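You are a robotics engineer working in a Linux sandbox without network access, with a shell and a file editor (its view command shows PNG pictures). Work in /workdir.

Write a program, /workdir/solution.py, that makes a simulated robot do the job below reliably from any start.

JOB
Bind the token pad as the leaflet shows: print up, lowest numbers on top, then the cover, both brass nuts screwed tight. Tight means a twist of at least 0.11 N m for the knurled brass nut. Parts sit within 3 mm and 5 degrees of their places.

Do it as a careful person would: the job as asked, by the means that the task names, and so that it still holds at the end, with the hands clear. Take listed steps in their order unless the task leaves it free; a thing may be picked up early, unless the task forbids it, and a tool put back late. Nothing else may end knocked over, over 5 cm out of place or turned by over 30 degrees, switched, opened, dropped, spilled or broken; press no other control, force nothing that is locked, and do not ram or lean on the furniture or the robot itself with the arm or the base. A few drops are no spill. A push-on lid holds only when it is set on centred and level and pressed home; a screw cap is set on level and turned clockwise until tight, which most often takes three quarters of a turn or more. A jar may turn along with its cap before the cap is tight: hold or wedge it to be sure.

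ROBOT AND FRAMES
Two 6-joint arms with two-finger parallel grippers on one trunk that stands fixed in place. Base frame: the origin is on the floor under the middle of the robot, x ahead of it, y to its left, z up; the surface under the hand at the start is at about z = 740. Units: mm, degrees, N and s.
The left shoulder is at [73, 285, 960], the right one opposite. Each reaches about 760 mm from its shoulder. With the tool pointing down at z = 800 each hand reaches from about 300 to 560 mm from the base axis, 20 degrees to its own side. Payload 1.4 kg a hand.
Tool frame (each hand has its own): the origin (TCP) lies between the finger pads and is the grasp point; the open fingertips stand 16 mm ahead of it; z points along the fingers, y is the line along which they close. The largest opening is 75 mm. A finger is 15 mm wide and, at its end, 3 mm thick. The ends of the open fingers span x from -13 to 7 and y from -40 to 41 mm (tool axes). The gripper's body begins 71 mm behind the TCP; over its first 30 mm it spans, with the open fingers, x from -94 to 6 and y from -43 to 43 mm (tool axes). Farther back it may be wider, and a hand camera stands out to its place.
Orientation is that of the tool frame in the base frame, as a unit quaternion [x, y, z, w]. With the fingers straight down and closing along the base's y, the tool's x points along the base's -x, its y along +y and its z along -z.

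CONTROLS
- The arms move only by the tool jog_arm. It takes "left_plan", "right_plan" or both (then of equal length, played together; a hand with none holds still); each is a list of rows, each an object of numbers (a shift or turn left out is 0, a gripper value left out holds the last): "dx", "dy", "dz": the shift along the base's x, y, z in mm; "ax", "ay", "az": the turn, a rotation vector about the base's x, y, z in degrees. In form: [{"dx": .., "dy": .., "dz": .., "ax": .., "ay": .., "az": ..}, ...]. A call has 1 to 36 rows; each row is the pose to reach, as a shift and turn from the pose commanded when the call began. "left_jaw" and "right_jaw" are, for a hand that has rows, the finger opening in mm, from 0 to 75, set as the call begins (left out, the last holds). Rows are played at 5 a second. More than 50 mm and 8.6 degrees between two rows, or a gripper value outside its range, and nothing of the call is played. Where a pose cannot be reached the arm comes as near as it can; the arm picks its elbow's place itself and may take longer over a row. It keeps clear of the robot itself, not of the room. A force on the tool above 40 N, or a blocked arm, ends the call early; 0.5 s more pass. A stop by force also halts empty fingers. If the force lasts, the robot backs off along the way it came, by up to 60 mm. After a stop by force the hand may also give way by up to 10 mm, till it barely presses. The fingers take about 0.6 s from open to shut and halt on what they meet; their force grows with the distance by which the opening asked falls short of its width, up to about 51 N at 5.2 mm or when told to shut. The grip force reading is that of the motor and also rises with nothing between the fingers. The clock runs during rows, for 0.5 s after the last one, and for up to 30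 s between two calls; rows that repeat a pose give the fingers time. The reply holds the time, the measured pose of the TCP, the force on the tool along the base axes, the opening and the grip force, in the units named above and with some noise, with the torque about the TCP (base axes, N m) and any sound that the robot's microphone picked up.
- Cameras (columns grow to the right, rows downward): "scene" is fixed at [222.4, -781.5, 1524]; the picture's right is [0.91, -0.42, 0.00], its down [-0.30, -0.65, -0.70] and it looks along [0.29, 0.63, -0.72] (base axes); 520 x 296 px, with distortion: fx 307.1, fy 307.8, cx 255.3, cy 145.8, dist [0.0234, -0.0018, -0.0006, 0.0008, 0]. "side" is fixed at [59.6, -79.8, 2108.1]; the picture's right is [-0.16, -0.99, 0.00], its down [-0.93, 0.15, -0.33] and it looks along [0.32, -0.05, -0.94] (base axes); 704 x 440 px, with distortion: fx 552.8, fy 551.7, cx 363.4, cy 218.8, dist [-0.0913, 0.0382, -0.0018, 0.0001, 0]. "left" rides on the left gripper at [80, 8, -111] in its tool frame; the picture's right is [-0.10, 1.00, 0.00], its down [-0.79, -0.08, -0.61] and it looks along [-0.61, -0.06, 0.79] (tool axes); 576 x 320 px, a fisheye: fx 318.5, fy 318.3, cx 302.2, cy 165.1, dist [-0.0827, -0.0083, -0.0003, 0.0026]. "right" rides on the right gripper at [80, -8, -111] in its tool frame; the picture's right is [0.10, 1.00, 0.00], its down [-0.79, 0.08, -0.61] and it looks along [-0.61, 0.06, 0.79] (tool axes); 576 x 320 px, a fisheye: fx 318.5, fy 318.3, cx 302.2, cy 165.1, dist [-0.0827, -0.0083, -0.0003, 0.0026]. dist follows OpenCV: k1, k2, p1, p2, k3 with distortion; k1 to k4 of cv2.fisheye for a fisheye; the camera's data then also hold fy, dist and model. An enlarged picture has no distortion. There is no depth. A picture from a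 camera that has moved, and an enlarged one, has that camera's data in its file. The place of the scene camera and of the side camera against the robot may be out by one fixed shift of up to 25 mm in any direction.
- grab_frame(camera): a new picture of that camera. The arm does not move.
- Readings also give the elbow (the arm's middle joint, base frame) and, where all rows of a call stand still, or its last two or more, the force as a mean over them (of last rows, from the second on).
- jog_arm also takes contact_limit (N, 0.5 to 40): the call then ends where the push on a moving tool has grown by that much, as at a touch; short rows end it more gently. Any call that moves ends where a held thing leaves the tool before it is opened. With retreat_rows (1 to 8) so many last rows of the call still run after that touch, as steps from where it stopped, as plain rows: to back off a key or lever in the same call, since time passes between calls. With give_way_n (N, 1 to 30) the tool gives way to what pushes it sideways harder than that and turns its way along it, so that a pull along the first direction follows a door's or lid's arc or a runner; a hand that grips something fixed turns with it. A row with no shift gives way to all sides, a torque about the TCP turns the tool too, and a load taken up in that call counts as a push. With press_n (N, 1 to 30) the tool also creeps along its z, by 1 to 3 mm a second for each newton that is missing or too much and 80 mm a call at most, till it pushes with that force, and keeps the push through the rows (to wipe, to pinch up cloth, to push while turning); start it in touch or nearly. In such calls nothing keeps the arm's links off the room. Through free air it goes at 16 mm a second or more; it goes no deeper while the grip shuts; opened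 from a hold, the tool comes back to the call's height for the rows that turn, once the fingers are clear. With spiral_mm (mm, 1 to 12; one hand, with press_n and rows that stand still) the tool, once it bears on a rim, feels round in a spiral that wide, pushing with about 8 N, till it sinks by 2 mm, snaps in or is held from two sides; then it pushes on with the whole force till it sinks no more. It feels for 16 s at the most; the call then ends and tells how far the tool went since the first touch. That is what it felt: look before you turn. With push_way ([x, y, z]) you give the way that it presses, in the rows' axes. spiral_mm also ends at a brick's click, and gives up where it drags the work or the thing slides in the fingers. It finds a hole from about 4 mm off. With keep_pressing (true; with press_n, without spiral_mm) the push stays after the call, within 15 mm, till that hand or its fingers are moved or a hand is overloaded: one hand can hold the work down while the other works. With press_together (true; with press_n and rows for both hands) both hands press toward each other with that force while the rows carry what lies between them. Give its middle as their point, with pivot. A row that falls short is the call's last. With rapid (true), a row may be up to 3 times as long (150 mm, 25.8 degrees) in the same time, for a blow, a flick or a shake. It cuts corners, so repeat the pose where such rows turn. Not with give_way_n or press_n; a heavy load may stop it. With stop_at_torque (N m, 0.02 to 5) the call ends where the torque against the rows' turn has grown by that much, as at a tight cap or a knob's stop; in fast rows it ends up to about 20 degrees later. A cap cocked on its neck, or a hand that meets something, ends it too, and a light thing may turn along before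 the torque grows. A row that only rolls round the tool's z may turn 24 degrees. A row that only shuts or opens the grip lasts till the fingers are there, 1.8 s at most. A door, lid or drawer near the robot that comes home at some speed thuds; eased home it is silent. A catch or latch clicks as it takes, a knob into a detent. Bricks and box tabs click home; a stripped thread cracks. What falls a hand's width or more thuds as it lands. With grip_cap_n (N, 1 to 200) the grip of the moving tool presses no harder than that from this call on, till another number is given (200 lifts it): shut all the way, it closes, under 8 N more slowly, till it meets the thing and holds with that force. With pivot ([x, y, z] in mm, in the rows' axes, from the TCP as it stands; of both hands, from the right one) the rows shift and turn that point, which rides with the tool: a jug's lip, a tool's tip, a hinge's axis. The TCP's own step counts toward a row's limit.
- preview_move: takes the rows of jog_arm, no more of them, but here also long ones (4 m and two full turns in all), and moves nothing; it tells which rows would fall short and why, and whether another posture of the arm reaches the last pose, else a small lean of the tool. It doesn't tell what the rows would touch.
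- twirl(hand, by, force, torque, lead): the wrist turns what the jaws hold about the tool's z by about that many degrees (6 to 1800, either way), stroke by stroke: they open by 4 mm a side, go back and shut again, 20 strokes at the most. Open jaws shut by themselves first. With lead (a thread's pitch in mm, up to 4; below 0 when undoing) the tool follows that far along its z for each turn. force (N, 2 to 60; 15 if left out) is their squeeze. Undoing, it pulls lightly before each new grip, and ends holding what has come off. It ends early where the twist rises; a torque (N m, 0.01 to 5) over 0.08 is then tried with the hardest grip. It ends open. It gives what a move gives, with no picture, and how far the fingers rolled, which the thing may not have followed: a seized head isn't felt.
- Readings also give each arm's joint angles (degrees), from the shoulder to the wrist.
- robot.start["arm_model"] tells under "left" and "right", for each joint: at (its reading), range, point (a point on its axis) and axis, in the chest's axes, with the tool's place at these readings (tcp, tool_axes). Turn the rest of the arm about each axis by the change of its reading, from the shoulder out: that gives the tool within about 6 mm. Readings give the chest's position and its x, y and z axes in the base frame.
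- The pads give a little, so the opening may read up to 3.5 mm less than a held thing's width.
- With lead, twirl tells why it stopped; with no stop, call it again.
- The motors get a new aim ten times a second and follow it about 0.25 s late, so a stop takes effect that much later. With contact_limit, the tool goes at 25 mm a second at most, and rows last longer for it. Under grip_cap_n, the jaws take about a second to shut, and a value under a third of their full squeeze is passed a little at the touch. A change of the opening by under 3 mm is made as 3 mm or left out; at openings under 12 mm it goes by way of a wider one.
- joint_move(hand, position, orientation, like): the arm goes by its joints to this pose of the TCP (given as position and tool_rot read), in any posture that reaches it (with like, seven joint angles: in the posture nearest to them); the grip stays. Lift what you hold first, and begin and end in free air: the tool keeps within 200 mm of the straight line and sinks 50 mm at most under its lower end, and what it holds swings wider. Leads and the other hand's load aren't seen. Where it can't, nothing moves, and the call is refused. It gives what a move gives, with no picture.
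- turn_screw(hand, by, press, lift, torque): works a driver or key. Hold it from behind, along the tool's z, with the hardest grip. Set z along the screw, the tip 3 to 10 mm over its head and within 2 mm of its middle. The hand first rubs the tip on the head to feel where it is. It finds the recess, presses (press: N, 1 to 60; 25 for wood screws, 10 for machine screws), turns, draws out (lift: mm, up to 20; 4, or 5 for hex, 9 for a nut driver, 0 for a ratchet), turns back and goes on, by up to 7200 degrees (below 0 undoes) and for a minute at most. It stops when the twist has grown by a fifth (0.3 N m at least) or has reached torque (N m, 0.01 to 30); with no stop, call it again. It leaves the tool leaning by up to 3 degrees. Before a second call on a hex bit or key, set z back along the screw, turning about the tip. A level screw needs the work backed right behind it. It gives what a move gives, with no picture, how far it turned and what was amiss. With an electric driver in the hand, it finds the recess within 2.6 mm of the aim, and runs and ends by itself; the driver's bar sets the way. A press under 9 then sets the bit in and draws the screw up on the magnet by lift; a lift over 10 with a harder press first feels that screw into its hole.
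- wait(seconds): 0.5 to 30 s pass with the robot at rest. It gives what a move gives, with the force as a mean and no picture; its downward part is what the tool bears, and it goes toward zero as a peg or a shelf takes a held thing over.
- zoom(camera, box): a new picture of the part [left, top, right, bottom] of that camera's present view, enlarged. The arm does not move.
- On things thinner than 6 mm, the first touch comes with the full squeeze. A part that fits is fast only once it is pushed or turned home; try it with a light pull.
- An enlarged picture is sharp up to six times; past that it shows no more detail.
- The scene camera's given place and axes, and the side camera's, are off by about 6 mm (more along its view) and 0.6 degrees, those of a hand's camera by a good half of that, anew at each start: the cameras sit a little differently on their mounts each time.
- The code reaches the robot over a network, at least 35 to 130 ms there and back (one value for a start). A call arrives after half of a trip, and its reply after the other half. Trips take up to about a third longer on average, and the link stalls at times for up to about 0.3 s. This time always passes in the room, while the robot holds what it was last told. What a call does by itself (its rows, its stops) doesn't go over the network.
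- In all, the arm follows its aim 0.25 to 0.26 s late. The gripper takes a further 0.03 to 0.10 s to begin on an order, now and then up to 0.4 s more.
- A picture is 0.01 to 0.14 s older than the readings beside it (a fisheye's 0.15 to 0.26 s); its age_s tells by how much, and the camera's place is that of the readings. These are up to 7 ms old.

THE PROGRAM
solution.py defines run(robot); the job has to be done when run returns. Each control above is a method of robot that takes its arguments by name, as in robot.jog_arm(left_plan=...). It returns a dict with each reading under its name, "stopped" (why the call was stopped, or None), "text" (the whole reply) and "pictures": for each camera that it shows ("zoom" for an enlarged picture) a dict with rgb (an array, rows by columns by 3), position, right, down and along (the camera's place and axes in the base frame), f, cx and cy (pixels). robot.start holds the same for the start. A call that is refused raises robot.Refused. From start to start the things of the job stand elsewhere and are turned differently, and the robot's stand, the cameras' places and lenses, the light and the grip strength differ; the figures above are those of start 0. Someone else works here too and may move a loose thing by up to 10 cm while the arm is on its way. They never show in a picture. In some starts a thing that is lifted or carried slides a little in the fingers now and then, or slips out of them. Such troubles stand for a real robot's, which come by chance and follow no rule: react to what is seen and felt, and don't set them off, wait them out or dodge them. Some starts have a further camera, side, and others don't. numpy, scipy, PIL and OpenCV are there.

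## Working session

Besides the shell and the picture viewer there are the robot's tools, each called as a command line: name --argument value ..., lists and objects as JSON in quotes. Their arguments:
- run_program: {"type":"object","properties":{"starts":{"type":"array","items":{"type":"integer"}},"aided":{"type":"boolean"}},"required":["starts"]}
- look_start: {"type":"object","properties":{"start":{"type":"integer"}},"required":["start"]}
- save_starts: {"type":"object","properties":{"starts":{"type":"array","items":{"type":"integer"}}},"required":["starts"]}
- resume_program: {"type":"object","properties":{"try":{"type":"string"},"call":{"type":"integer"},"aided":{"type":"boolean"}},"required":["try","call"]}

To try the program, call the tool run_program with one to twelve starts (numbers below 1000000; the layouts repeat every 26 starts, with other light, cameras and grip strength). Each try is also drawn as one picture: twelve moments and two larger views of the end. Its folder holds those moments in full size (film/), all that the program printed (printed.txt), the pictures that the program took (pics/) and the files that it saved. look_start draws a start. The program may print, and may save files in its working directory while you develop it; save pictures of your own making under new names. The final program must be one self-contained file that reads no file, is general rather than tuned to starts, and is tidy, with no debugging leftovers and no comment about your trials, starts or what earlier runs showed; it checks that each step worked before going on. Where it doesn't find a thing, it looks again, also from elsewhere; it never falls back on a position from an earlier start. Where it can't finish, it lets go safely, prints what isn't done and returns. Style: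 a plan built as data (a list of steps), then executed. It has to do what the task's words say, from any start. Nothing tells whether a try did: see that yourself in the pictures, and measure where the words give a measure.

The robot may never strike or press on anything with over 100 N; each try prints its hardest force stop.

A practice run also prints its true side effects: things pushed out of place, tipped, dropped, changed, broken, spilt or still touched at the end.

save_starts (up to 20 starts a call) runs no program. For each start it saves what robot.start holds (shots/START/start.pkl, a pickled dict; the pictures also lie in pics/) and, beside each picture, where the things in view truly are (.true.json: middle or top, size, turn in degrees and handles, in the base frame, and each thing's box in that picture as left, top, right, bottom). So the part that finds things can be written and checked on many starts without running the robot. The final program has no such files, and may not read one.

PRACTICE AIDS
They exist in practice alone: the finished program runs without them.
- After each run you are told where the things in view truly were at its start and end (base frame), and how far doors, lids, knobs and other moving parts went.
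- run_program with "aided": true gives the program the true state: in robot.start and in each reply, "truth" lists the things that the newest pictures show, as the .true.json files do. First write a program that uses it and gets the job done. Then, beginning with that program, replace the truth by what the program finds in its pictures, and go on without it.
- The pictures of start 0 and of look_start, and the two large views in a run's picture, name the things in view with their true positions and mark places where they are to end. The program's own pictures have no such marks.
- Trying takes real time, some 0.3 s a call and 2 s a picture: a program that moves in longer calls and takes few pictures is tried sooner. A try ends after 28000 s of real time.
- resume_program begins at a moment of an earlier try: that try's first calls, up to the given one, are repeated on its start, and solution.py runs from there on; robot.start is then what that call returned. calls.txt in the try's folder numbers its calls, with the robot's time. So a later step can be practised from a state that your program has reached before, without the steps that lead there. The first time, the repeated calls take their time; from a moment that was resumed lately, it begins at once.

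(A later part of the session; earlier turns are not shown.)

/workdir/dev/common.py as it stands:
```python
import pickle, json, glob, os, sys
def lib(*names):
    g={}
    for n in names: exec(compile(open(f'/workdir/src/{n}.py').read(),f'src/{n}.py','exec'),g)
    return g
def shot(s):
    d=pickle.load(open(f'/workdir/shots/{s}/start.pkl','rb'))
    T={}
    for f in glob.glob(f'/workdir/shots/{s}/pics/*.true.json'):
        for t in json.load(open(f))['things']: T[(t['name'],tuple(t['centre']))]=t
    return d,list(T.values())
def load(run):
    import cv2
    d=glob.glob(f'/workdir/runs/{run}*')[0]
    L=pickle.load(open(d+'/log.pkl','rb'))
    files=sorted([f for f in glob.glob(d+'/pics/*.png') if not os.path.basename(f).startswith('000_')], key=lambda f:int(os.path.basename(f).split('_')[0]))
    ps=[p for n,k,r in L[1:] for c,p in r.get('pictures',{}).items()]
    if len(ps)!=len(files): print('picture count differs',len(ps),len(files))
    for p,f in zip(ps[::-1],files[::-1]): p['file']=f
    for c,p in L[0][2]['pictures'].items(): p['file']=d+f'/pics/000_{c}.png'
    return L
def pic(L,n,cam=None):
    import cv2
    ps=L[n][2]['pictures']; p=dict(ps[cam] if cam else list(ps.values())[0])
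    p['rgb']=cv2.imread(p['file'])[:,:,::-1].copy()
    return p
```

```bash
cd /workdir && grep -E "move|Trouble|RESULT|posts|inhand|fit .* board|tips" runs/040_start47/dbg.txt | cut -c1-150 | sed -n 1,62p
```

```text
5 tips left [-0.48 -0.78 -3.88] [0.02]
11 tips left [-0.31 -0.69 -3.87] [0.01]
17 fit left board True [1.  1.  0.8 1.  0.  0. ] [458.07   9.67 744.2 ] -89.88 tilt 0.07 [0.94 1.  ]
32 fit left board True [1.   1.   0.86 1.   0.   0.  ] [452.17   9.99 743.53] -90.3 tilt 0.18 [0.93 1.  ]
42 fit left board True [1.   1.   0.86 1.   0.   0.  ] [452.52  10.09 743.8 ] -90.23 tilt 0.18 [0.92 1.  ]
53 tips right [ 3.35  2.42 -2.57] [0.03]
68 tips right [ 3.43  2.57 -2.93] [0.01]
74 fit right board True [0.79 1.   0.73 1.   0.   0.  ] [448.12   4.99 744.11] -90.77 tilt 0.41 [0.93 1.  ]
90 fit right board True [1.   0.96 0.84 1.   0.   0.  ] [444.19   5.01 743.78] -90.55 tilt 0.14 [0.94 0.94]
99 fit right board True [1.   1.   0.89 1.   0.   0.  ] [444.39   4.28 743.69] -90.62 tilt 0.3 [0.93 1.  ]
110 fit left board True [1.   1.   0.91 1.   0.   0.  ] [445.63   3.15 746.12] -90.64 tilt 0.23 [0.94 1.  ]
110 move board False right 29 grip [ 1.25 -0.   13.47] 180 10 to [460.  -90.  743.7] 120
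114 fit right board True [0.88 0.88 0.89 1.   0.   0.  ] [452.88   8.03 746.23] -90.41 tilt 0.6 [0.93 0.97]
117 fit right board True [0.96 0.88 0.82 1.   0.   0.  ] [451.43   6.56 742.91] -90.39 tilt 0.41 [0.92 0.94]
123 fit right board True [1.   0.83 0.48 0.77 0.   0.  ] [447.02   3.66 783.39] -90.31 tilt 1.01 []
123 inhand [-0.61 -0.31  0.23 -0.13  0.05  0.07]
126 fit right board True [0.83 0.92 0.59 0.77 0.   0.  ] [464.45 -88.39 789.09] 119.86 tilt 1.6 []
126 inhand [-0.24  0.14  0.05  0.32  0.09 -0.07]
132 fit right board True [1.   0.88 0.91 1.   0.   0.  ] [460.99 -89.61 742.63] 120.32 tilt 0.84 [0.93 1.  ]
135 fit right board True [1.   0.62 1.   1.   0.   0.  ] [459.15 -89.47 742.62] 120.3 tilt 0.13 [0.95 1.  ]
140 move blue False left 60 grip [-6.36  0.    8.26] 360 45 to [ 340. -240.  750.] -40
153 inhand [ 0.6  -0.22  0.22 -0.   -0.01  0.08]
156 inhand [0.06 0.32 0.03 0.03 0.06 0.11]
164 move blue True right 0 grip [0. 0. 8.] 360 0 to [459.04 -89.68 753.7 ] 120
177 inhand [ 0.44 -0.62 -0.1  -0.04 -0.08 -0.  ]
181 inhand [-0.41 -0.31  0.22  0.24 -0.03 -0.01]
183 posts 103.93166257258964 [ 0.13 -0.1  -0.1 ]
189 inhand [ 0.05  0.57 -0.66  0.13  0.01  0.08]
192 inhand [ 0.66 -0.38  0.49 -0.12  1.07 -0.  ]
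192 RESULT blue FAIL [2.98 2.94] [-0.8  0.4  7.5]
197 inhand [-0.04  0.07 -0.15  0.06 -0.07 -0.04]
199 posts 104.03175850745454 [-0.04 -0.3   0.05]
205 inhand [-0.13 -0.05 -0.    0.03  0.07  0.04]
208 inhand [ 0.14  0.04  0.24  0.18 -1.82  0.02]
208 RESULT blue FAIL [3.59 2.75] [-0.9  0.6  6.7]
213 inhand [-0.69  0.32 -0.01  0.2   0.12 -0.04]
215 posts 103.81953985745137 [-0.15 -0.11 -0.34]
219 inhand [ 0.12 -0.59  0.09  0.13  0.13 -0.04]
222 inhand [ 0.51  0.36 -0.22 -0.24  0.62  0.16]
222 RESULT blue FAIL [3.03 2.86] [-0.3  0.9  7.1]
227 inhand [-0.48 -0.34  0.29  0.13 -0.07 -0.  ]
229 posts 104.0123447703717 [0.46 0.03 0.02]
232 inhand [-0.   -0.16 -0.09 -0.23  0.13 -0.17]
235 inhand [-0.25  0.39 -0.15  0.38 -2.45  0.13]
235 RESULT blue FAIL [3.64 2.66] [-0.2  1.9  6.8]
Trouble: the blue doesn't go onto the posts
240 inhand [ 0.24  0.04  0.36 -0.32  0.47  0.  ]
251 move blue True right 0 grip [0. 0. 8.] 360 0 to [459.45 -90.16 753.7 ] 120
263 inhand [ 0.66 -0.17  0.06  0.04 -0.14  0.29]
266 inhand [-1.16 -0.02 -0.2   0.09 -0.29 -0.  ]
268 posts 103.71569245877168 [-0.12 -0.06 -0.53]
274 inhand [ 0.56  0.12 -0.    0.16  0.31 -0.03]
277 inhand [-0.05 -0.01  0.14 -0.1   1.15  0.  ]
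277 RESULT blue FAIL [2.46 2.47] [0.6 0.4 7.1]
282 inhand [ 0.17  0.17  0.01 -0.06 -0.09 -0.07]
284 posts 104.12923248006476 [-0.09 -0.34  0.25]
288 inhand [ 0.18  0.08 -0.04  0.17 -0.02  0.08]
291 inhand [-0.4  -0.1   0.2   0.16 -1.82  0.02]
291 RESULT blue FAIL [3.62 2.9 ] [0.6 1.4 7. ]
296 inhand [-0.35 -0.07 -0.23 -0.05 -0.24  0.04]
298 posts 104.00710160620538 [-0.04  0.22  0.01]
308 inhand [ 0.41 -0.29  0.33  0.27  0.28 -0.01]
```

```bash
cd /workdir && sed -n '/^177 /,/^209 /p' runs/040_start47/dbg.txt | cut -c1-170; cd dev && python3 v2.py 040_start47 3 1 0.8 181 182 183 189 192 208
```

```text
177 fit right blue True [1.   1.   0.68 0.59 1.   1.  ] [ 335.32 -242.41  826.97] -40.43 tilt 0.99 []
177 inhand [ 0.44 -0.62 -0.1  -0.04 -0.08 -0.  ]
181 fit right blue True [1.   0.38 0.68 0.52 0.69 1.  ] [ 348.88 -149.99  823.2 ] 120.15 tilt 0.8 []
181 inhand [-0.41 -0.31  0.22  0.24 -0.03 -0.01]
182 round [ 470.59 -143.35  795.  ] tilt 0.0 score 0.88 found 1.0 err 0.064
183 round [418.33 -53.51 795.  ] tilt 0.0 score 0.9 found 1.0 err 0.055
183 posts 103.93166257258964 [ 0.13 -0.1  -0.1 ]
184 settle True [0.35 0.14 1.91 0.52 0.27 1.42]
185 settle False [-0.85 -0.66 -1.13 -0.69 -0.53 -1.73]
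186 settle False [-0.47 -0.8  -0.08 -0.3  -0.67 -0.59]
187 settle False [0.35 0.22 1.02 0.52 0.34 0.52]
189 fit right blue True [1.   0.04 0.66 0.55 1.   1.  ] [459.99 -89.81 810.54] 120.03 tilt 5.8 []
189 inhand [ 0.05  0.57 -0.66  0.13  0.01  0.08]
192 fit right blue True [1.   0.67 0.61 0.5  0.88 1.  ] [456.68 -89.58 801.69] 120.11 tilt 0.88 []
192 inhand [ 0.66 -0.38  0.49 -0.12  1.07 -0.  ]
192 RESULT blue FAIL [2.98 2.94] [-0.8  0.4  7.5]
197 fit right blue True [1.   0.54 0.68 0.52 1.   1.  ] [ 362.2  -150.79  851.71] 120.33 tilt 1.45 []
197 inhand [-0.04  0.07 -0.15  0.06 -0.07 -0.04]
198 round [ 470.69 -143.54  795.  ] tilt 0.0 score 0.91 found 1.0 err 0.062
199 round [418.23 -53.69 795.  ] tilt 0.0 score 0.89 found 1.0 err 0.068
199 posts 104.03175850745454 [-0.04 -0.3   0.05]
200 settle True [ 0.7   0.58  0.2   0.56  0.49 -0.04]
201 settle False [ 0.57 -0.07  0.56  0.43 -0.17  0.42]
202 settle False [ 0.59  0.18 -0.29  0.45  0.09 -0.53]
203 settle False [0.5  0.4  0.81 0.36 0.3  0.56]
205 fit right blue True [1.   0.25 0.66 0.57 1.   1.  ] [460.1  -89.06 811.22] 120.55 tilt 5.92 []
205 inhand [-0.13 -0.05 -0.    0.03  0.07  0.04]
208 fit right blue True [1.   0.12 0.64 0.45 1.   1.  ] [457.11 -90.18 801.61] 120.03 tilt 1.03 []
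208 inhand [ 0.14  0.04  0.24  0.18 -1.82  0.02]
208 RESULT blue FAIL [3.59 2.75] [-0.9  0.6  6.7]
213 fit right blue True [1.   1.   0.64 0.48 0.12 1.  ] [ 362.12 -147.98  870.39] 120.4 tilt 0.87 []
213 inhand [-0.69  0.32 -0.01  0.2   0.12 -0.04]
214 round [ 470.4 -143.8  795. ] tilt 0.0 score 0.9 found 1.0 err 0.059
215 round [418.08 -54.13 795.  ] tilt 0.0 score 0.88 found 1.0 err 0.09
215 posts 103.81953985745137 [-0.15 -0.11 -0.34]
216 settle True [-0.1   0.25  1.13  0.27  0.46  1.19]
217 settle False [-0.33 -0.15 -0.49 -0.12 -0.03 -0.3 ]
219 fit right blue True [1.   0.17 0.68 0.5  0.5  1.  ] [460.18 -89.93 809.79] 119.97 tilt 5.88 []
219 inhand [ 0.12 -0.59  0.09  0.13  0.13 -0.04]
222 fit right blue True [1.   0.58 0.64 0.61 1.   1.  ] [456.76 -91.23 801.53] 120.01 tilt 0.63 []
222 inhand [ 0.51  0.36 -0.22 -0.24  0.62  0.16]
222 RESULT blue FAIL [3.03 2.86] [-0.3  0.9  7.1]
227 fit right blue True [1.   0.29 0.66 0.57 0.94 1.  ] [ 353.71 -149.72  831.37] 120.26 tilt 1.25 []
227 inhand [-0.48 -0.34  0.29  0.13 -0.07 -0.  ]
228 round [ 471.01 -143.63  795.  ] tilt 0.0 score 0.88 found 1.0 err 0.063
229 round [418.54 -53.82 795.  ] tilt 0.0 score 0.9 found 1.0 err 0.054
229 posts 104.0123447703717 [0.46 0.03 0.02]
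230 settle True [ 0.27 -0.24  0.85  0.21 -0.24  1.38]
232 fit right blue True [1.   0.04 0.7  0.5  1.   1.  ] [460.26 -89.5  811.47] 120.3 tilt 5.63 []
232 inhand [-0.   -0.16 -0.09 -0.23  0.13 -0.17]
235 fit right blue True [1.   0.79 0.64 0.43 0.81 1.  ] [457.63 -91.12 801.52] 120.05 tilt 1.29 []
235 inhand [-0.25  0.39 -0.15  0.38 -2.45  0.13]
235 RESULT blue FAIL [3.64 2.66] [-0.2  1.9  6.8]
Trouble: the blue doesn't go onto the posts
240 fit right blue True [1.   1.   0.66 0.61 1.   1.  ] [ 404.   -236.88  830.25] -19.62 tilt 1.85 []
240 inhand [ 0.24  0.04  0.36 -0.32  0.47  0.  ]
242 lowered [-1.76 -0.09  0.66  0.47  0.43 -0.12] [-2.1 -0.7 -0.3]
243 sink 2.5 [ 0.59  0.07 -1.24] [-1.2 -0.3  0.1]
248 fit right blue True [1.   1.   1.   1.   0.94 1.  ] [ 397.97 -239.37  750.33] -19.95 tilt 0.31 [0.97 0.61]
248 cal right blue False [60.44  2.34  0.15 -0.12  0.28 20.19] 5855.5
248 cal right blue True [ 0.   -0.    0.33 -0.17  0.26  0.  ] 0.2
251 fit right blue True [1. 1. 1. 1. 1. 1.] [ 398.8  -241.06  750.44] -20.12 tilt 0.14 [0.97 0.64]
251 cal right blue False [ 0.8  -1.69  0.44 -0.08  0.11 -0.16] 2.0
251 seat blue [-3.26 -3.4 ] 0.12845103734529784 False
251 move blue True right 0 grip [0. 0. 8.] 360 0 to [459.45 -90.16 753.7 ] 120
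254 fit right blue True [1. 1. 1. 1. 1. 1.] [ 398.99 -241.15  749.62] -20.13 tilt 0.21 [0.97 0.58]
254 cal right blue False [ 0.49 -0.95 -0.38 -0.13  0.16 -0.07] 1.2
257 fit right blue True [1.   1.   1.   0.95 1.   1.  ] [ 399.3  -241.2   749.26] -20.16 tilt 0.23 [0.97 0.61]
257 cal right blue False [ 0.66 -0.67 -0.74 -0.23  0.06 -0.08] 1.7
258 at grasp [-0.33 -0.28 -0.29  0.23  0.22 -0.2 ] [-0.3  0.7  1.2]
259 shut [-1.59  0.35 -1.5   0.47  0.18  0.36] 53.6 20.0
263 fit right blue True [1.   1.   0.68 0.59 1.   1.  ] [ 397.06 -242.03  826.27] -19.98 tilt 0.67 []
263 inhand [ 0.66 -0.17  0.06  0.04 -0.14  0.29]
266 fit right blue True [1.   1.   0.66 0.52 0.25 1.  ] [ 361.56 -150.49  869.99] 119.96 tilt 0.8 []
266 inhand [-1.16 -0.02 -0.2   0.09 -0.29 -0.  ]
267 round [ 470.63 -143.96  795.  ] tilt 0.0 score 0.91 found 1.0 err 0.055
268 round [418.48 -54.3  795.  ] tilt 0.0 score 0.88 found 1.0 err 0.064
268 posts 103.71569245877168 [-0.12 -0.06 -0.53]
269 settle True [ 0.41 -0.47  0.86 -0.01 -0.72  0.89]
270 settle True [ 0.11  1.    0.33 -0.34  0.76  0.03]
271 settle False [ 0.65  0.37 -0.1   0.22  0.12 -0.17]
272 settle False [ 0.35  0.26 -0.1  -0.08  0.01 -0.17]
274 fit right blue True [1.   0.08 0.68 0.55 1.   1.  ] [459.99 -89.63 809.9 ] 120.33 tilt 5.62 []
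274 inhand [ 0.56  0.12 -0.    0.16  0.31 -0.03]
277 fit right blue True [1.   0.67 0.68 0.55 0.88 1.  ] [456.47 -91.61 801.72] 119.91 tilt 0.95 []
277 inhand [-0.05 -0.01  0.14 -0.1   1.15  0.  ]
277 RESULT blue FAIL [2.46 2.47] [0.6 0.4 7.1]
282 fit right blue True [1.   0.58 0.66 0.41 1.   1.  ] [ 362.99 -149.42  873.26] 120.16 tilt 1.58 []
282 inhand [ 0.17  0.17  0.01 -0.06 -0.09 -0.07]
283 round [ 470.92 -143.91  795.  ] tilt 0.0 score 0.91 found 1.0 err 0.055
284 round [418.28 -54.07 795.  ] tilt 0.0 score 0.88 found 1.0 err 0.054
284 posts 104.12923248006476 [-0.09 -0.34  0.25]
285 settle True [ 0.15 -0.83 -1.03  0.26 -0.75 -0.68]
286 settle True [ 0.54  0.    0.72  0.4  -0.07  0.91]
288 fit right blue True [1.   0.25 0.64 0.57 0.75 1.  ] [459.78 -89.41 811.75] 120.66 tilt 5.71 []
288 inhand [ 0.18  0.08 -0.04  0.17 -0.02  0.08]
291 fit right blue True [1.   0.12 0.66 0.52 1.   1.  ] [457.41 -91.03 801.67] 120.0 tilt 1.12 []
291 inhand [-0.4  -0.1   0.2   0.16 -1.82  0.02]
291 RESULT blue FAIL [3.62 2.9 ] [0.6 1.4 7. ]
296 fit right blue True [1.   1.   0.66 0.48 0.12 0.81] [ 361.53 -147.62  871.25] 120.46 tilt 1.01 []
296 inhand [-0.35 -0.07 -0.23 -0.05 -0.24  0.04]
297 round [ 470.81 -143.78  795.  ] tilt 0.0 score 0.9 found 1.0 err 0.049
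298 round [418.22 -54.04 795.  ] tilt 0.0 score 0.88 found 1.0 err 0.059
298 posts 104.00710160620538 [-0.04  0.22  0.01]
299 settle True [ 0.49 -0.45 -0.43  0.64 -0.35 -0.64]
300 settle True [-0.68  0.15  0.96 -0.95 -0.03  1.33]
301 settle False [-0.3  -0.09 -1.13 -0.57 -0.27 -0.75]
302 settle False [1.51 0.88 0.42 1.24 0.7  0.8 ]
303 settle False [-0.81 -0.94  0.2  -1.08 -1.12  0.49]
304 settle False [1.32 1.07 0.25 0.88 0.79 0.56]
305 settle False [ 0.49 -0.52 -0.3   0.2  -0.71  0.01]
308 fit right blue True [1.   0.04 0.66 0.48 0.88 1.  ] [459.73 -90.05 810.18] 120.43 tilt 5.99 []
308 inhand [ 0.41 -0.29  0.33  0.27  0.28 -0.01]
311 fit right blue True [1.   0.5  0.66 0.52 1.   1.  ] [457.08 -91.02 801.52] 120.29 tilt 0.92 []
311 inhand [ 0.41  0.12 -0.18 -0.16  0.7   0.02]
311 RESULT blue FAIL [3.26 3.17] [0.8 0.5 7. ]
316 fit right blue True [1.   1.   0.66 0.43 0.12 1.  ] [ 362.86 -149.63  870.79] 120.38 tilt 0.84 []
316 inhand [-1.05 -0.06  0.28  0.13 -0.16 -0.07]
317 round [ 471.02 -144.12  795.  ] tilt 0.0 score 0.92 found 1.0 err 0.044
318 round [418.44 -54.38 795.  ] tilt 0.0 score 0.87 found 1.0 err 0.051
318 posts 104.00198800575123 [ 0.22 -0.33  0.  ]
319 settle True [1.64 0.01 1.88 1.64 0.03 2.25]
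320 settle True [-0.66 -0.43  0.06 -0.7  -0.46 -0.09]
321 settle False [ 0.02 -0.5   0.05 -0.02 -0.53 -0.09]
323 fit right blue True [1.   0.21 0.68 0.55 0.75 1.  ] [459.49 -89.32 810.68] 120.6 tilt 6.03 []
323 inhand [ 1.05 -0.19  0.28  0.09  0.3   0.05]
324 settle True [ 0.26 -0.04 -1.86  0.12 -0.15 -2.24]
325 settle False [ 0.04  0.3   0.27 -0.19  0.13 -0.19]
327 fit right blue True [1.   0.33 0.64 0.64 0.81 1.  ] [459.39 -90.02 810.13] 120.66 tilt 5.77 []
327 inhand [-0.08  0.44 -0.52 -0.24 -0.09  0.01]
330 fit right blue True [1.   0.92 0.61 0.41 0.44 1.  ] [457.4  -92.08 802.04] 119.95 tilt 1.37 []
330 inhand [-0.65 -0.18  0.27  0.35 -1.8   0.03]
330 RESULT blue FAIL [3.09 2.08] [5.5 5.  4.2]
Trouble: the blue doesn't go onto the posts
335 fit right blue True [1.   1.   0.64 0.59 1.   0.88] [ 402.81 -237.45  830.57] -19.87 tilt 1.44 []
335 inhand [ 0.59  0.07  0.19 -0.21  0.31 -0.05]
337 lowered [-2.4  -0.53 -0.46  0.49  0.41 -0.21] [-1.6 -0.2  0.4]
342 fit right blue True [1. 1. 1. 1. 1. 1.] [ 396.66 -240.11  750.33] -20.03 tilt 0.27 [0.97 0.64]
342 cal right blue False [-1.96  0.6   0.33 -0.2   0.18  0.06] 3.4
345 fit right blue True [1. 1. 1. 1. 1. 1.] [ 397.17 -240.49  750.37] -20.11 tilt 0.07 [0.98 0.64]
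345 cal right blue False [-1.07  0.11  0.37  0.03  0.06 -0.04] 0.9
345 seat blue [-3.3  -3.42] 0.06396277722345932 False
345 move blue True right 0 grip [0. 0. 8.] 360 0 to [459.4  -90.66 753.7 ] 120
348 fit right blue True [1. 1. 1. 1. 1. 1.] [ 397.29 -240.24  749.5 ] -20.11 tilt 0.15 [0.97 0.58]
348 cal right blue False [-0.68  0.33 -0.5  -0.11  0.11 -0.03] 1.1
351 fit right blue True [1.   1.   1.   0.93 1.   1.  ] [ 397.14 -239.79  749.61] -19.95 tilt 0.33 [0.97 0.64]
351 cal right blue False [-0.76  0.76 -0.39 -0.3   0.14  0.13] 1.6
352 at grasp [ 1.34  0.01  0.91  0.36 -0.14 -0.17] [-0.2 -0.8  1.3]
353 shut [ 0.46  0.1   0.33 -0.09  0.05 -0.15] 53.6 20.1
357 fit right blue True [1.   1.   0.68 0.64 1.   1.  ] [ 393.99 -240.1   827.87] -20.11 tilt 0.6 []
357 inhand [ 0.42  0.31  0.31  0.07 -0.12 -0.15]
360 fit right blue True [1.   0.17 0.66 0.57 1.   1.  ] [ 361.52 -148.49  849.43] 120.45 tilt 0.55 []
360 inhand [-0.38  0.12 -0.2  -0.08 -0.09  0.06]
361 round [ 471.09 -143.73  795.  ] tilt 0.0 score 0.9 found 1.0 err 0.06
362 round [418.54 -53.88 795.  ] tilt 0.0 score 0.89 found 1.0 err 0.061
362 posts 104.09390093231518 [0.05 0.34 0.16]
363 settle True [ 1.96 -0.77  0.63  1.64 -0.93  0.16]
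364 settle True [-0.97  0.18 -0.27 -1.12  0.07  0.06]
365 settle False [-1.02 -0.56  0.59 -1.14 -0.66  1.02]
366 settle False [ 0.8   0.15 -0.1   0.66  0.04  0.26]
367 settle False [ 0.74  0.85 -0.89  0.37  0.6  -0.34]
368 settle False [-0.02 -0.93  0.12 -0.17 -1.03  0.49]
369 settle True [-0.15  0.57 -0.27 -0.31  0.47 -0.04]
371 fit right blue True [1.   0.   0.68 0.55 0.94 1.  ] [460.25 -89.91 810.45] 120.17 tilt 5.83 []
371 inhand [-0.15 -0.03 -0.01  0.01  0.12 -0.13]
374 fit right blue True [1.   0.54 0.66 0.57 0.94 1.  ] [456.95 -91.01 801.94] 120.25 tilt 1.33 []
374 inhand [0.26 0.03 0.32 0.16 0.97 0.06]
374 RESULT blue FAIL [2.79 2.85] [0.3 0.6 7.3]
379 fit right blue True [1.   0.5  0.7  0.52 1.   1.  ] [ 362.73 -150.69  850.63] 120.12 tilt 1.53 []
379 inhand [ 0.08 -0.32 -0.36 -0.09 -0.07  0.05]
380 round [ 471.32 -143.71  795.  ] tilt 0.0 score 0.9 found 1.0 err 0.061
381 round [418.68 -53.88 795.  ] tilt 0.0 score 0.88 found 1.0 err 0.084
381 posts 104.12115617931953 [ 0.18 -0.02  0.21]
382 settle True [0.34 0.42 0.4  0.27 0.39 0.45]
383 settle False [ 0.5  -0.31  0.79  0.28 -0.44  0.87]
384 settle True [ 0.04  0.21  0.01 -0.03  0.17  0.06]
386 fit right blue True [1.   0.17 0.68 0.61 0.94 1.  ] [459.9  -89.38 811.26] 120.59 tilt 6.06 []
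386 inhand [-0.24  0.36  0.25  0.11  0.1   0.04]
389 fit right blue True [1.   0.92 0.66 0.52 0.44 1.  ] [457.75 -90.45 801.91] 120.13 tilt 1.08 []
389 inhand [-0.25 -0.36 -0.02  0.28 -2.13 -0.11]
389 RESULT blue FAIL [3.49 2.54] [0.  1.  6.9]
394 fit right blue True [1.   1.   0.66 0.61 0.38 1.  ] [ 359.8  -147.72  851.38] 120.62 tilt 0.92 []
394 inhand [0.11 0.39 0.27 0.05 0.02 0.08]
395 round [ 471.22 -143.73  795.  ] tilt 0.0 score 0.9 found 1.0 err 0.049
396 round [418.53 -53.91 795.  ] tilt 0.0 score 0.88 found 1.0 err 0.055
396 posts 104.13397658899093 [-0.13 -0.03  0.23]
397 settle True [1.49 0.7  1.33 1.2  0.51 1.7 ]
398 settle False [ 1.06  0.05 -0.94  0.78 -0.14 -0.56]
399 settle True [1.66 1.01 1.62 1.51 0.93 1.55]
400 settle False [-0.71 -0.42 -0.2  -0.83 -0.5   0.02]
401 settle False [-0.51 -0.41 -0.11 -0.63 -0.49  0.12]
402 settle False [ 0.21 -0.11 -0.37  0.07 -0.2  -0.23]
404 fit right blue True [1.   1.   0.68 0.57 0.19 1.  ] [461.07 -90.55 810.35] 120.21 tilt 5.94 []
404 inhand [-0.3  -0.43 -0.01  0.23  0.17 -0.16]
408 fit right blue True [1.   0.38 0.64 0.43 0.5  1.  ] [457.24 -91.98 801.97] 120.26 tilt 0.7 []
408 inhand [ 0.11  0.22  0.01 -0.21  0.52  0.06]
408 RESULT blue FAIL [3.22 2.91] [-1.7 -1.6  6.3]
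413 fit right blue True [1.   1.   0.66 0.55 0.25 1.  ] [ 361.95 -148.68  852.34] 120.46 tilt 1.37 []
413 inhand [ 0.1   0.18 -0.02 -0.06 -0.15  0.03]
414 round [ 471.2  -144.03  795.  ] tilt 0.0 score 0.89 found 1.0 err 0.053
415 round [418.7  -54.31 795.  ] tilt 0.0 score 0.88 found 1.0 err 0.085
415 posts 103.94575229978972 [ 0.14 -0.14 -0.09]
416 settle True [ 0.79 -1.15  0.38  0.63 -1.22  0.75]
417 settle True [ 0.59 -0.18 -0.79  0.83 -0.02 -0.49]
418 settle True [-0.55  0.84  0.72 -0.34  0.93  0.3 ]
419 settle False [-1.   -0.17 -0.8  -0.79 -0.07 -1.12]
420 settle False [ 0.76 -0.37  0.75  1.13 -0.17  0.55]
421 settle True [-0.21  0.38  0.97 -0.79  0.02  0.76]
422 settle False [ 0.26 -0.12 -0.03 -0.32 -0.47 -0.23]
424 fit right blue True [1.   1.   0.68 0.55 0.25 1.  ] [460.22 -89.92 810.25] 120.8 tilt 5.88 []
424 inhand [-0.13 -0.17 -0.05  0.2   0.01 -0.04]
427 fit right blue True [0.96 0.88 0.64 0.43 1.   1.  ] [457.11 -90.64 801.7 ] 120.15 tilt 1.31 []
427 inhand [ 0.13  0.05  0.15 -0.05 -2.21  0.1 ]
427 RESULT blue FAIL [3.26 2.42] [-0.7  1.4  7.4]
Trouble: the blue doesn't go onto the posts
432 fit right blue True [1.   1.   0.66 0.61 1.   1.  ] [ 403.68 -238.41  829.68] -19.99 tilt 1.29 []
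432 inhand [ 0.65 -0.25  0.11 -0.28  0.47  0.06]
434 lowered [ 0.37 -0.76  0.21  0.37  0.24  0.02] [-0.3 -0.2  0.6]
435 sink 2.5 [ 0.19 -0.1  -0.43] [0.6 0.5 1.5]
440 fit right blue True [1.   1.   1.   1.   0.94 1.  ] [ 399.58 -240.69  750.41] -20.02 tilt 0.2 [0.97 0.58]
440 cal right blue False [ 1.72 -0.27  0.41 -0.06  0.19  0.04] 2.9
443 fit right blue True [1. 1. 1. 1. 1. 1.] [ 399.76 -240.37  750.23] -19.99 tilt 0.09 [0.99 0.64]
443 cal right blue False [ 1.69  0.05  0.23 -0.04  0.08  0.07] 2.6
443 seat blue [-3.45 -3.56] 0.09072793040549011 False
443 move blue True right 0 grip [0. 0. 8.] 360 0 to [459.64 -90.53 753.7 ] 120
446 fit right blue True [1. 1. 1. 1. 1. 1.] [ 400.25 -240.59  749.57] -20.04 tilt 0.16 [0.97 0.64]
< truncated lines 227-371 >
626 fit right blue True [1. 1. 1. 1. 1. 1.] [ 400.6  -239.6   750.44] -19.75 tilt 0.1 [0.99 0.64]
626 cal right blue False [ 1.93  0.58  0.44 -0.05  0.09  0.23] 4.6
626 seat blue [-3.24 -3.38] 0.10344864685681887 False
626 move blue True right 0 grip [0. 0. 8.] 360 0 to [460.42 -90.11 753.7 ] 120
629 fit right blue True [1. 1. 1. 1. 1. 1.] [ 401.03 -239.48  749.44] -19.77 tilt 0.1 [0.96 0.64]
629 cal right blue False [ 2.1   0.58 -0.56 -0.09  0.05  0.21] 5.4
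632 fit right blue True [1.   1.   1.   0.98 1.   1.  ] [ 401.41 -239.52  749.7 ] -19.72 tilt 0.19 [0.98 0.64]
632 cal right blue False [ 2.39  0.52 -0.3  -0.19 -0.01  0.25] 6.1
633 at grasp [ 0.16  0.26  0.89 -0.16  0.04  0.09] [ 0.8 -0.6  0.6]
634 shut [-1.3  -0.22 -1.64 -0.08  0.37  0.09] 53.6 19.2
638 fit right blue True [1.   1.   0.68 0.59 1.   1.  ] [ 398.94 -240.03  826.72] -19.66 tilt 0.88 []
638 inhand [-0.95 -0.74  0.06 -0.23  0.05  0.05]
641 fit right blue True [1.   0.96 0.68 0.59 0.12 1.  ] [ 350.82 -149.94  828.43] 120.28 tilt 0.82 []
641 inhand [-0.33  0.23  0.08  0.17 -0.16 -0.08]
642 round [ 472.05 -143.59  795.  ] tilt 0.0 score 0.88 found 1.0 err 0.064
643 round [419.29 -53.61 795.  ] tilt 0.0 score 0.89 found 1.0 err 0.046
643 posts 104.30863573721928 [-0.22 -0.25  0.45]
644 settle True [-0.27 -0.32  0.94 -0.19 -0.26  0.79]
646 fit right blue True [1.   0.   0.68 0.45 1.   1.  ] [460.9  -90.23 811.37] 120.2 tilt 5.91 []
646 inhand [ 0.38 -0.24 -0.36  0.07  0.17 -0.02]
649 fit right blue True [1.   0.46 0.64 0.52 1.   1.  ] [458.41 -90.52 802.17] 120.3 tilt 1.49 []
649 inhand [0.43 0.23 0.34 0.14 0.93 0.05]
649 RESULT blue FAIL [2.76 2.9 ] [0.3 0.2 6.7]
654 fit right blue True [1.   0.71 0.66 0.5  0.94 1.  ] [ 353.1  -151.27  831.36] 120.49 tilt 1.2 []
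654 inhand [ 0.04  0.09  0.12 -0.06  0.04 -0.09]
655 round [ 472.1  -143.59  795.  ] tilt 0.0 score 0.88 found 1.0 err 0.064
656 round [419.34 -53.68 795.  ] tilt 0.0 score 0.89 found 1.0 err 0.045
656 posts 104.24452712089156 [0.08 0.03 0.36]
657 settle True [0.51 0.71 1.83 0.78 0.83 1.1 ]
658 settle False [ 0.17  0.39  0.38  0.45  0.51 -0.16]
659 settle False [-0.37 -0.28  0.73 -0.08 -0.14  0.38]
661 fit right blue True [1.   0.38 0.64 0.57 0.75 0.94] [460.51 -89.68 811.16] 120.53 tilt 5.71 []
661 inhand [ 0.1  -0.04 -0.26 -0.21  0.1   0.17]
664 fit right blue True [1.   0.92 0.64 0.5  0.38 0.94] [457.62 -91.64 802.05] 120.21 tilt 1.28 []
664 inhand [-0.94  0.04  0.22  0.26 -2.45  0.03]
664 RESULT blue FAIL [3.38 2.54] [0.  1.5 7.1]
669 fit right blue True [0.96 1.   0.66 0.52 0.44 1.  ] [ 352.67 -146.48  831.34] 120.44 tilt 0.86 []
669 inhand [ 0.17 -0.52 -0.03  0.06  0.14 -0.08]
670 round [ 472.36 -143.58  795.  ] tilt 0.0 score 0.88 found 1.0 err 0.057
671 round [419.56 -53.66 795.  ] tilt 0.0 score 0.89 found 1.0 err 0.06
671 posts 104.27046130539449 [0.22 0.01 0.41]
672 settle True [ 0.09 -0.61  1.38  0.13 -0.61  1.59]
673 settle True [ 0.53  0.18 -0.46  0.3   0.06 -0.75]
674 settle False [-0.64  0.64 -0.59 -0.77  0.57 -0.61]
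675 settle False [ 0.32 -0.45  1.11  0.35 -0.43  1.11]
677 fit right blue True [1.   1.   0.66 0.48 0.31 1.  ] [461.62 -90.93 812.38] 120.23 tilt 5.94 []
677 inhand [-0.04  0.24  0.38  0.15  0.09 -0.05]
680 fit right blue True [1.   0.08 0.64 0.55 0.94 1.  ] [457.87 -91.48 801.96] 120.34 tilt 1.04 []
680 inhand [ 0.19  0.14 -0.37  0.01  0.78  0.11]
680 RESULT blue FAIL [3.11 3.18] [-0.4  1.3  7.1]
685 fit right blue True [1.   0.96 0.66 0.55 0.38 1.  ] [ 354.27 -149.54  832.16] 120.44 tilt 1.46 []
685 inhand [-0.16 -0.09  0.39  0.11 -0.13 -0.07]
686 round [ 472.21 -143.73  795.  ] tilt 0.0 score 0.88 found 1.0 err 0.062
687 round [419.41 -53.73 795.  ] tilt 0.0 score 0.89 found 1.0 err 0.054
687 posts 104.35208626380773 [-0.18 -0.21  0.53]
688 settle True [-0.55 -1.02  0.29 -0.41 -0.91  0.78]
689 settle True [ 0.34  0.25  0.14  0.69  0.43 -0.23]
690 settle False [-0.64 -0.06  1.01 -0.3   0.12  0.54]
691 settle False [ 0.45  0.34  0.19  0.8   0.52 -0.27]
692 settle False [0.36 0.35 0.49 0.7  0.52 0.03]
693 settle False [-0.06 -0.34  0.5   0.28 -0.17  0.05]
695 fit right blue True [1.   0.04 0.64 0.57 0.69 1.  ] [460.44 -90.02 811.58] 120.34 tilt 5.62 []
695 inhand [-0.03  0.35  0.05 -0.01  0.    0.02]
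698 fit right blue True [1.   0.96 0.64 0.5  0.69 1.  ] [457.51 -90.64 801.99] 120.54 tilt 1.11 []
698 inhand [ 0.22 -0.21 -0.07  0.   -2.07  0.09]
698 RESULT blue FAIL [3.65 2.83] [-0.2  2.1  7.9]
Trouble: the blue doesn't go onto the posts
704 fit right blue True [1.   1.   0.66 0.57 1.   1.  ] [ 402.52 -239.03  831.51] -20.04 tilt 1.34 []
704 inhand [ 0.04 -0.32 -0.04 -0.29  0.21 -0.02]
706 lowered [-1.21 -0.85 -0.46  0.1  -0.18 -0.02] [0.6 0.1 1.1]
711 fit right blue True [1. 1. 1. 1. 1. 1.] [ 398.42 -240.38  750.36] -19.98 tilt 0.21 [0.96 0.61]
711 cal right blue False [-0.53 -0.31  0.36 -0.13  0.16 -0.04] 0.5
714 fit right blue True [1. 1. 1. 1. 1. 1.] [ 399.07 -240.55  749.94] -19.96 tilt 0.1 [0.98 0.61]
714 cal right blue False [ 0.14 -0.46 -0.06 -0.02  0.1  -0.02] 0.3
714 seat blue [-3.68 -3.83] 0.09577146924884065 False
714 move blue True right 0 grip [0. 0. 8.] 360 0 to [460.31 -90.53 753.7 ] 120
717 fit right blue True [1.   1.   1.   1.   0.94 1.  ] [ 399.28 -240.59  749.92] -19.97 tilt 0.19 [0.97 0.61]
717 cal right blue False [ 0.31 -0.47 -0.08 -0.15  0.1  -0.03] 0.4
720 fit right blue True [1. 1. 1. 1. 1. 1.] [ 399.19 -239.41  749.35] -19.88 tilt 0.26 [0.96 0.64]
720 cal right blue False [ 0.21  0.74 -0.65 -0.19 -0.17  0.06] 1.5
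721 at grasp [-1.48  0.17 -1.65  0.23  0.35 -0.11] [-0.9 -0.5  0.9]
722 shut [-0.7   0.47 -1.66  0.29  0.11 -0.22] 53.6 20.1
726 fit right blue True [1.   1.   0.64 0.64 0.94 1.  ] [ 395.97 -239.63  827.16] -19.92 tilt 0.63 []
726 inhand [ 0.63  0.45  0.2   0.05 -0.05  0.07]
729 fit right blue True [1.   0.96 0.64 0.48 0.12 1.  ] [ 362.49 -150.12  868.85] 120.38 tilt 0.66 []
729 inhand [-0.86 -0.23  0.12  0.21 -0.27 -0.07]
730 round [ 472.21 -144.08  795.  ] tilt 0.0 score 0.91 found 1.0 err 0.05
731 round [419.58 -54.49 795.  ] tilt 0.0 score 0.88 found 1.0 err 0.077
731 posts 103.90736070245505 [ 0.27 -0.04 -0.17]
732 settle True [ 0.48  0.45 -1.1   0.36  0.37 -1.  ]
733 settle False [ 0.27 -0.45  1.81  0.31 -0.44  1.91]
734 settle True [ 0.59  0.06 -0.71  0.43 -0.03 -0.77]
737 fit right blue True [1.   0.08 0.61 0.5  1.   1.  ] [460.97 -90.31 808.95] 120.45 tilt 5.69 []
737 inhand [ 0.47  0.33 -0.27  0.06  0.4   0.02]
740 fit right blue True [1.   0.54 0.64 0.61 0.88 1.  ] [458.04 -90.25 802.26] 120.28 tilt 0.94 []
740 inhand [ 0.44 -0.12  0.42  0.02  1.49 -0.06]
740 RESULT blue FAIL [2.19 2.39] [-0.3  1.1  6.7]
746 fit right blue True [1.   0.58 0.64 0.64 1.   1.  ] [ 353.21 -149.93  830.51] 120.42 tilt 0.9 []
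746 inhand [ 0.04  0.18 -0.41  0.08  0.07 -0.06]
747 round [ 472.27 -143.84  795.  ] tilt 0.0 score 0.87 found 1.0 err 0.04
748 round [419.59 -53.88 795.  ] tilt 0.0 score 0.89 found 1.0 err 0.074
748 posts 104.249099033743 [-0.1   0.02  0.37]
749 settle True [-0.06  0.7   0.14 -0.08  0.67 -0.3 ]
750 settle False [0.6  0.18 1.36 0.6  0.15 0.96]
751 settle False [0.7  0.44 0.56 0.7  0.42 0.15]
752 settle False [-0.73 -0.7  -0.79 -0.73 -0.73 -1.2 ]
753 settle False [-0.3   0.15  1.13 -0.3   0.13  0.8 ]
755 fit right blue True [1.   0.33 0.68 0.55 0.88 1.  ] [460.96 -89.42 811.68] 120.53 tilt 5.75 []
755 inhand [ 0.   -0.36 -0.12 -0.11  0.02  0.04]
758 fit right blue True [1.   0.58 0.64 0.55 1.   0.94] [458.87 -90.57 802.29] 120.09 tilt 1.13 []
758 inhand [-0.02  0.13  0.72 -0.12 -1.61 -0.11]
758 RESULT blue FAIL [3.   2.49] [0.9 0.3 6.4]
763 fit right blue True [1.   0.08 0.64 0.52 1.   1.  ] [ 359.77 -148.17  869.03] 120.3 tilt 0.59 []
763 inhand [-0.13  0.04 -0.42  0.25 -0.1   0.09]
764 round [ 472.46 -143.88  795.  ] tilt 0.0 score 0.91 found 1.0 err 0.048
765 round [419.69 -54.06 795.  ] tilt 0.0 score 0.88 found 1.0 err 0.054
765 posts 104.17989769760416 [ 0.19 -0.03  0.33]
766 settle True [2.35 0.43 3.52 1.95 0.18 3.76]
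767 settle True [-1.82 -0.1  -0.7  -1.56  0.04 -0.52]
768 settle False [ 0.05 -0.41 -0.53  0.32 -0.27 -0.31]
770 fit right blue True [1.   0.33 0.66 0.5  0.81 1.  ] [461.9  -90.65 810.46] 120.06 tilt 5.87 []
770 inhand [ 0.23 -0.22  0.08  0.13  0.25 -0.1 ]
773 fit right blue True [1.   0.58 0.61 0.59 0.81 1.  ] [458.18 -91.73 801.97] 120.14 tilt 0.91 []
773 inhand [-0.02  0.    0.17 -0.09  1.06 -0.01]
773 RESULT blue FAIL [3.01 3.17] [0.4 0.7 7.5]
778 fit right blue True [1.   0.67 0.66 0.59 0.94 0.94] [ 365.43 -150.56  851.21] 120.36 tilt 1.31 []
778 inhand [-0.02  0.02 -0.3   0.   -0.05 -0.08]
779 round [ 472.35 -143.76  795.  ] tilt 0.0 score 0.9 found 1.0 err 0.046
780 round [419.63 -54.08 795.  ] tilt 0.0 score 0.88 found 1.0 err 0.054
780 posts 104.02517736070064 [-0.03  0.23  0.04]
781 settle True [ 0.26  0.57 -0.38  0.3   0.62 -0.11]
782 settle False [-0.64  0.37  0.23 -0.59  0.41  0.5 ]
783 settle False [ 0.35 -0.19  0.88  0.55 -0.06  1.07]
785 fit right blue True [1.   0.21 0.64 0.59 0.88 1.  ] [461.3  -89.51 811.49] 120.64 tilt 5.68 []
785 inhand [0.01 0.32 0.21 0.13 0.04 0.09]
788 fit right blue True [1.   0.46 0.64 0.52 0.94 1.  ] [459.23 -90.62 802.05] 120.14 tilt 0.68 []
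788 inhand [-0.37 -0.26  0.25 -0.1  -1.89  0.02]
788 RESULT blue FAIL [3.16 2.49] [1.1 1.1 7.3]
Trouble: the blue doesn't go onto the posts
793 fit right blue True [1.   1.   0.64 0.59 1.   1.  ] [ 402.94 -238.37  831.34] -20.11 tilt 1.58 []
793 inhand [ 0.32  0.13 -0.13  0.04  0.12 -0.04]
795 lowered [-0.15 -0.95 -0.12  0.39  0.17 -0.11] [-1.4  0.4  1.5]
800 fit right blue True [1. 1. 1. 1. 1. 1.] [ 399.05 -240.37  750.27] -19.97 tilt 0.19 [0.97 0.67]
800 cal right blue False [ 0.11 -0.26  0.27 -0.16  0.09 -0.03] 0.2
803 fit right blue True [1. 1. 1. 1. 1. 1.] [ 399.58 -241.22  750.12] -20.08 tilt 0.1 [0.98 0.61]
803 cal right blue False [ 0.63 -1.1   0.12  0.02  0.1  -0.14] 1.9
803 seat blue [-3.5  -3.68] 0.10098027914797195 False
803 move blue True right 0 grip [0. 0. 8.] 360 0 to [460.64 -90.33 753.7 ] 120
806 fit right blue True [1.   1.   1.   1.   0.88 1.  ] [ 399.35 -241.46  749.78] -20.06 tilt 0.14 [0.97 0.61]
806 cal right blue False [ 0.32 -1.27 -0.22 -0.09  0.1  -0.11] 2.0
809 fit right blue True [1. 1. 1. 1. 1. 1.] [ 399.81 -241.37  749.3 ] -20.06 tilt 0.16 [0.96 0.67]
809 cal right blue False [ 0.77 -1.14 -0.7  -0.14 -0.08 -0.11] 2.8
810 at grasp [-0.06 -0.09 -0.15  0.17 -0.06 -0.04] [-0.1  0.8  1.5]
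811 shut [ 0.14 -0.39 -1.58  0.07  0.07 -0.26] 53.6 19.6
815 fit right blue True [1.   1.   0.66 0.61 1.   1.  ] [ 396.36 -241.8   826.82] -20.22 tilt 0.86 []
815 inhand [ 0.28 -0.23  0.53 -0.3  -0.05 -0.26]
818 fit right blue True [1.   1.   0.66 0.5  0.38 1.  ] [ 352.42 -150.45  829.67] 120.41 tilt 0.72 []
818 inhand [-0.7  -0.21  0.01  0.4  -0.17  0.02]
819 round [ 472.57 -143.65  795.  ] tilt 0.0 score 0.88 found 1.0 err 0.066
820 round [419.74 -53.73 795.  ] tilt 0.0 score 0.88 found 1.0 err 0.045
820 posts 104.29251945174647 [ 0.04 -0.08  0.43]
821 settle True [ 0.55  0.15  0.34  0.09 -0.11  0.17]
822 settle False [ 0.84 -0.04  0.14  0.38 -0.3  -0.02]
823 settle True [ 0.03  0.61  1.29 -0.2   0.48  1.09]
824 settle False [-0.18  0.56 -0.2  -0.41  0.43 -0.4 ]
826 fit right blue True [1.   0.17 0.66 0.5  0.81 0.94] [460.94 -89.64 810.4 ] 120.4 tilt 5.57 []
826 inhand [ 0.4   0.17 -0.28  0.07  0.25 -0.07]
830 fit right blue True [1.   0.58 0.66 0.59 0.81 1.  ] [457.56 -91.35 802.05] 120.37 tilt 1.1 []
830 inhand [ 0.41  0.12 -0.25 -0.03  1.75  0.09]
830 RESULT blue FAIL [2.95 3.16] [0.2 1.4 6.3]
835 fit right blue True [1.   0.46 0.66 0.55 0.94 1.  ] [ 363.85 -150.95  852.72] 120.25 tilt 1.7 []
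835 inhand [-0.11 -0.1   0.25 -0.06 -0.16 -0.11]
836 round [ 472.61 -144.02  795.  ] tilt 0.0 score 0.91 found 1.0 err 0.046
837 round [419.84 -54.21 795.  ] tilt 0.0 score 0.89 found 1.0 err 0.069
837 posts 104.16595260168666 [ 0.15 -0.29  0.28]
838 settle True [-0.7  -0.06 -0.69 -0.64 -0.01 -0.37]
839 settle False [ 0.37 -0.17  0.76  0.44 -0.1   1.21]
841 fit right blue True [1.   0.33 0.66 0.61 0.75 1.  ] [461.4  -90.31 811.84] 120.44 tilt 5.86 []
841 inhand [-0.1   0.4   0.07  0.09  0.11 -0.08]
844 fit right blue True [1.   0.12 0.64 0.57 1.   1.  ] [459.44 -91.   802.03] 120.19 tilt 0.89 []
844 inhand [-0.1  -0.52 -0.1   0.15 -1.9   0.21]
844 RESULT blue FAIL [3.26 2.73] [0.4 1.9 6.4]
849 fit right blue True [1.   1.   0.66 0.57 0.31 1.  ] [ 352.36 -149.43  831.08] 120.48 tilt 1.04 []
849 inhand [-0.93  0.06  0.35 -0.03 -0.16 -0.07]
850 round [ 472.85 -143.92  795.  ] tilt 0.0 score 0.87 found 1.0 err 0.074
851 round [419.94 -53.94 795.  ] tilt 0.0 score 0.89 found 1.0 err 0.043
851 posts 104.38257731472021 [ 0.05 -0.05  0.57]
852 settle True [ 1.16  0.28 -0.45  1.02  0.21 -0.62]
853 settle True [0.77 0.8  0.64 0.67 0.74 0.63]
854 settle False [-0.2  -0.39  0.01 -0.28 -0.44  0.2 ]
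856 fit right blue True [1.   0.   0.66 0.57 0.94 1.  ] [460.78 -90.31 810.95] 120.35 tilt 5.96 []
856 inhand [ 1.06  0.14 -0.34  0.14  0.22 -0.05]
857 settle True [-0.04  0.64  0.33  0.14  0.77  0.02]
858 settle False [0.08 0.27 1.19 0.24 0.39 0.7 ]
860 fit right blue True [1.   0.   0.66 0.48 0.88 1.  ] [461.91 -90.54 812.  ] 120.28 tilt 5.68 []
860 inhand [-0.03  0.11  0.01 -0.09 -0.09  0.08]
863 fit right blue True [1.   0.58 0.64 0.48 0.81 1.  ] [458.53 -91.43 801.97] 120.36 tilt 0.81 []
863 inhand [ 0.38 -0.38  0.15 -0.04  1.33  0.  ]
863 RESULT blue FAIL [3.34 3.38] [-1.8 -1.3  6.8]
868 fit right blue True [1.   0.46 0.66 0.55 1.   1.  ] [ 364.43 -150.57  851.42] 120.33 tilt 1.25 []
868 inhand [-0.01  0.06 -0.12  0.04 -0.12 -0.16]
869 round [ 472.65 -143.73  795.  ] tilt 0.0 score 0.9 found 1.0 err 0.057
870 round [419.79 -53.98 795.  ] tilt 0.0 score 0.88 found 1.0 err 0.07
870 posts 104.16250994341115 [-0.05  0.32  0.27]
871 settle True [ 0.45 -0.37  1.5   0.22 -0.54  0.99]
872 settle True [-0.21 -0.13  0.18 -0.14 -0.07  0.5 ]
874 fit right blue True [1.   0.21 0.66 0.55 0.94 1.  ] [461.1  -90.11 811.51] 120.67 tilt 5.66 []
874 inhand [-0.38  0.24  0.32  0.07  0.1   0.07]
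877 fit right blue True [1.   0.08 0.61 0.43 1.   1.  ] [458.92 -90.96 802.15] 120.21 tilt 1.2 []
877 inhand [ 0.01  0.07  0.04  0.1  -1.76  0.08]
877 RESULT blue FAIL [3.03 2.52] [0.4 1.3 7. ]
Trouble: the blue doesn't go onto the posts
882 fit right blue True [1.   1.   0.61 0.61 1.   1.  ] [ 403.2  -238.69  831.73] -19.9 tilt 1.48 []
882 inhand [ 0.04  0.08  0.24 -0.13 -0.01  0.02]
884 lowered [ 0.89 -0.16  0.72  0.14 -0.03  0.01] [0.1 0.8 0. ]
885 sink 2.5 [-0.3  -0.29 -1.18] [0.  0.1 1.4]
890 fit right blue True [1.   1.   1.   1.   0.94 1.  ] [ 399.75 -239.8   750.51] -19.93 tilt 0.11 [0.97 0.64]
890 cal right blue False [ 0.81  0.46  0.51 -0.07  0.08  0.03] 1.3
892 CHECKPOINT hands9 892
Not done: put the blue wad on the posts; put the green wad on the posts; put the yellow wad on the posts; put the pink wad on the posts; put the cover on; screw the first
real 1366 calls 892
```

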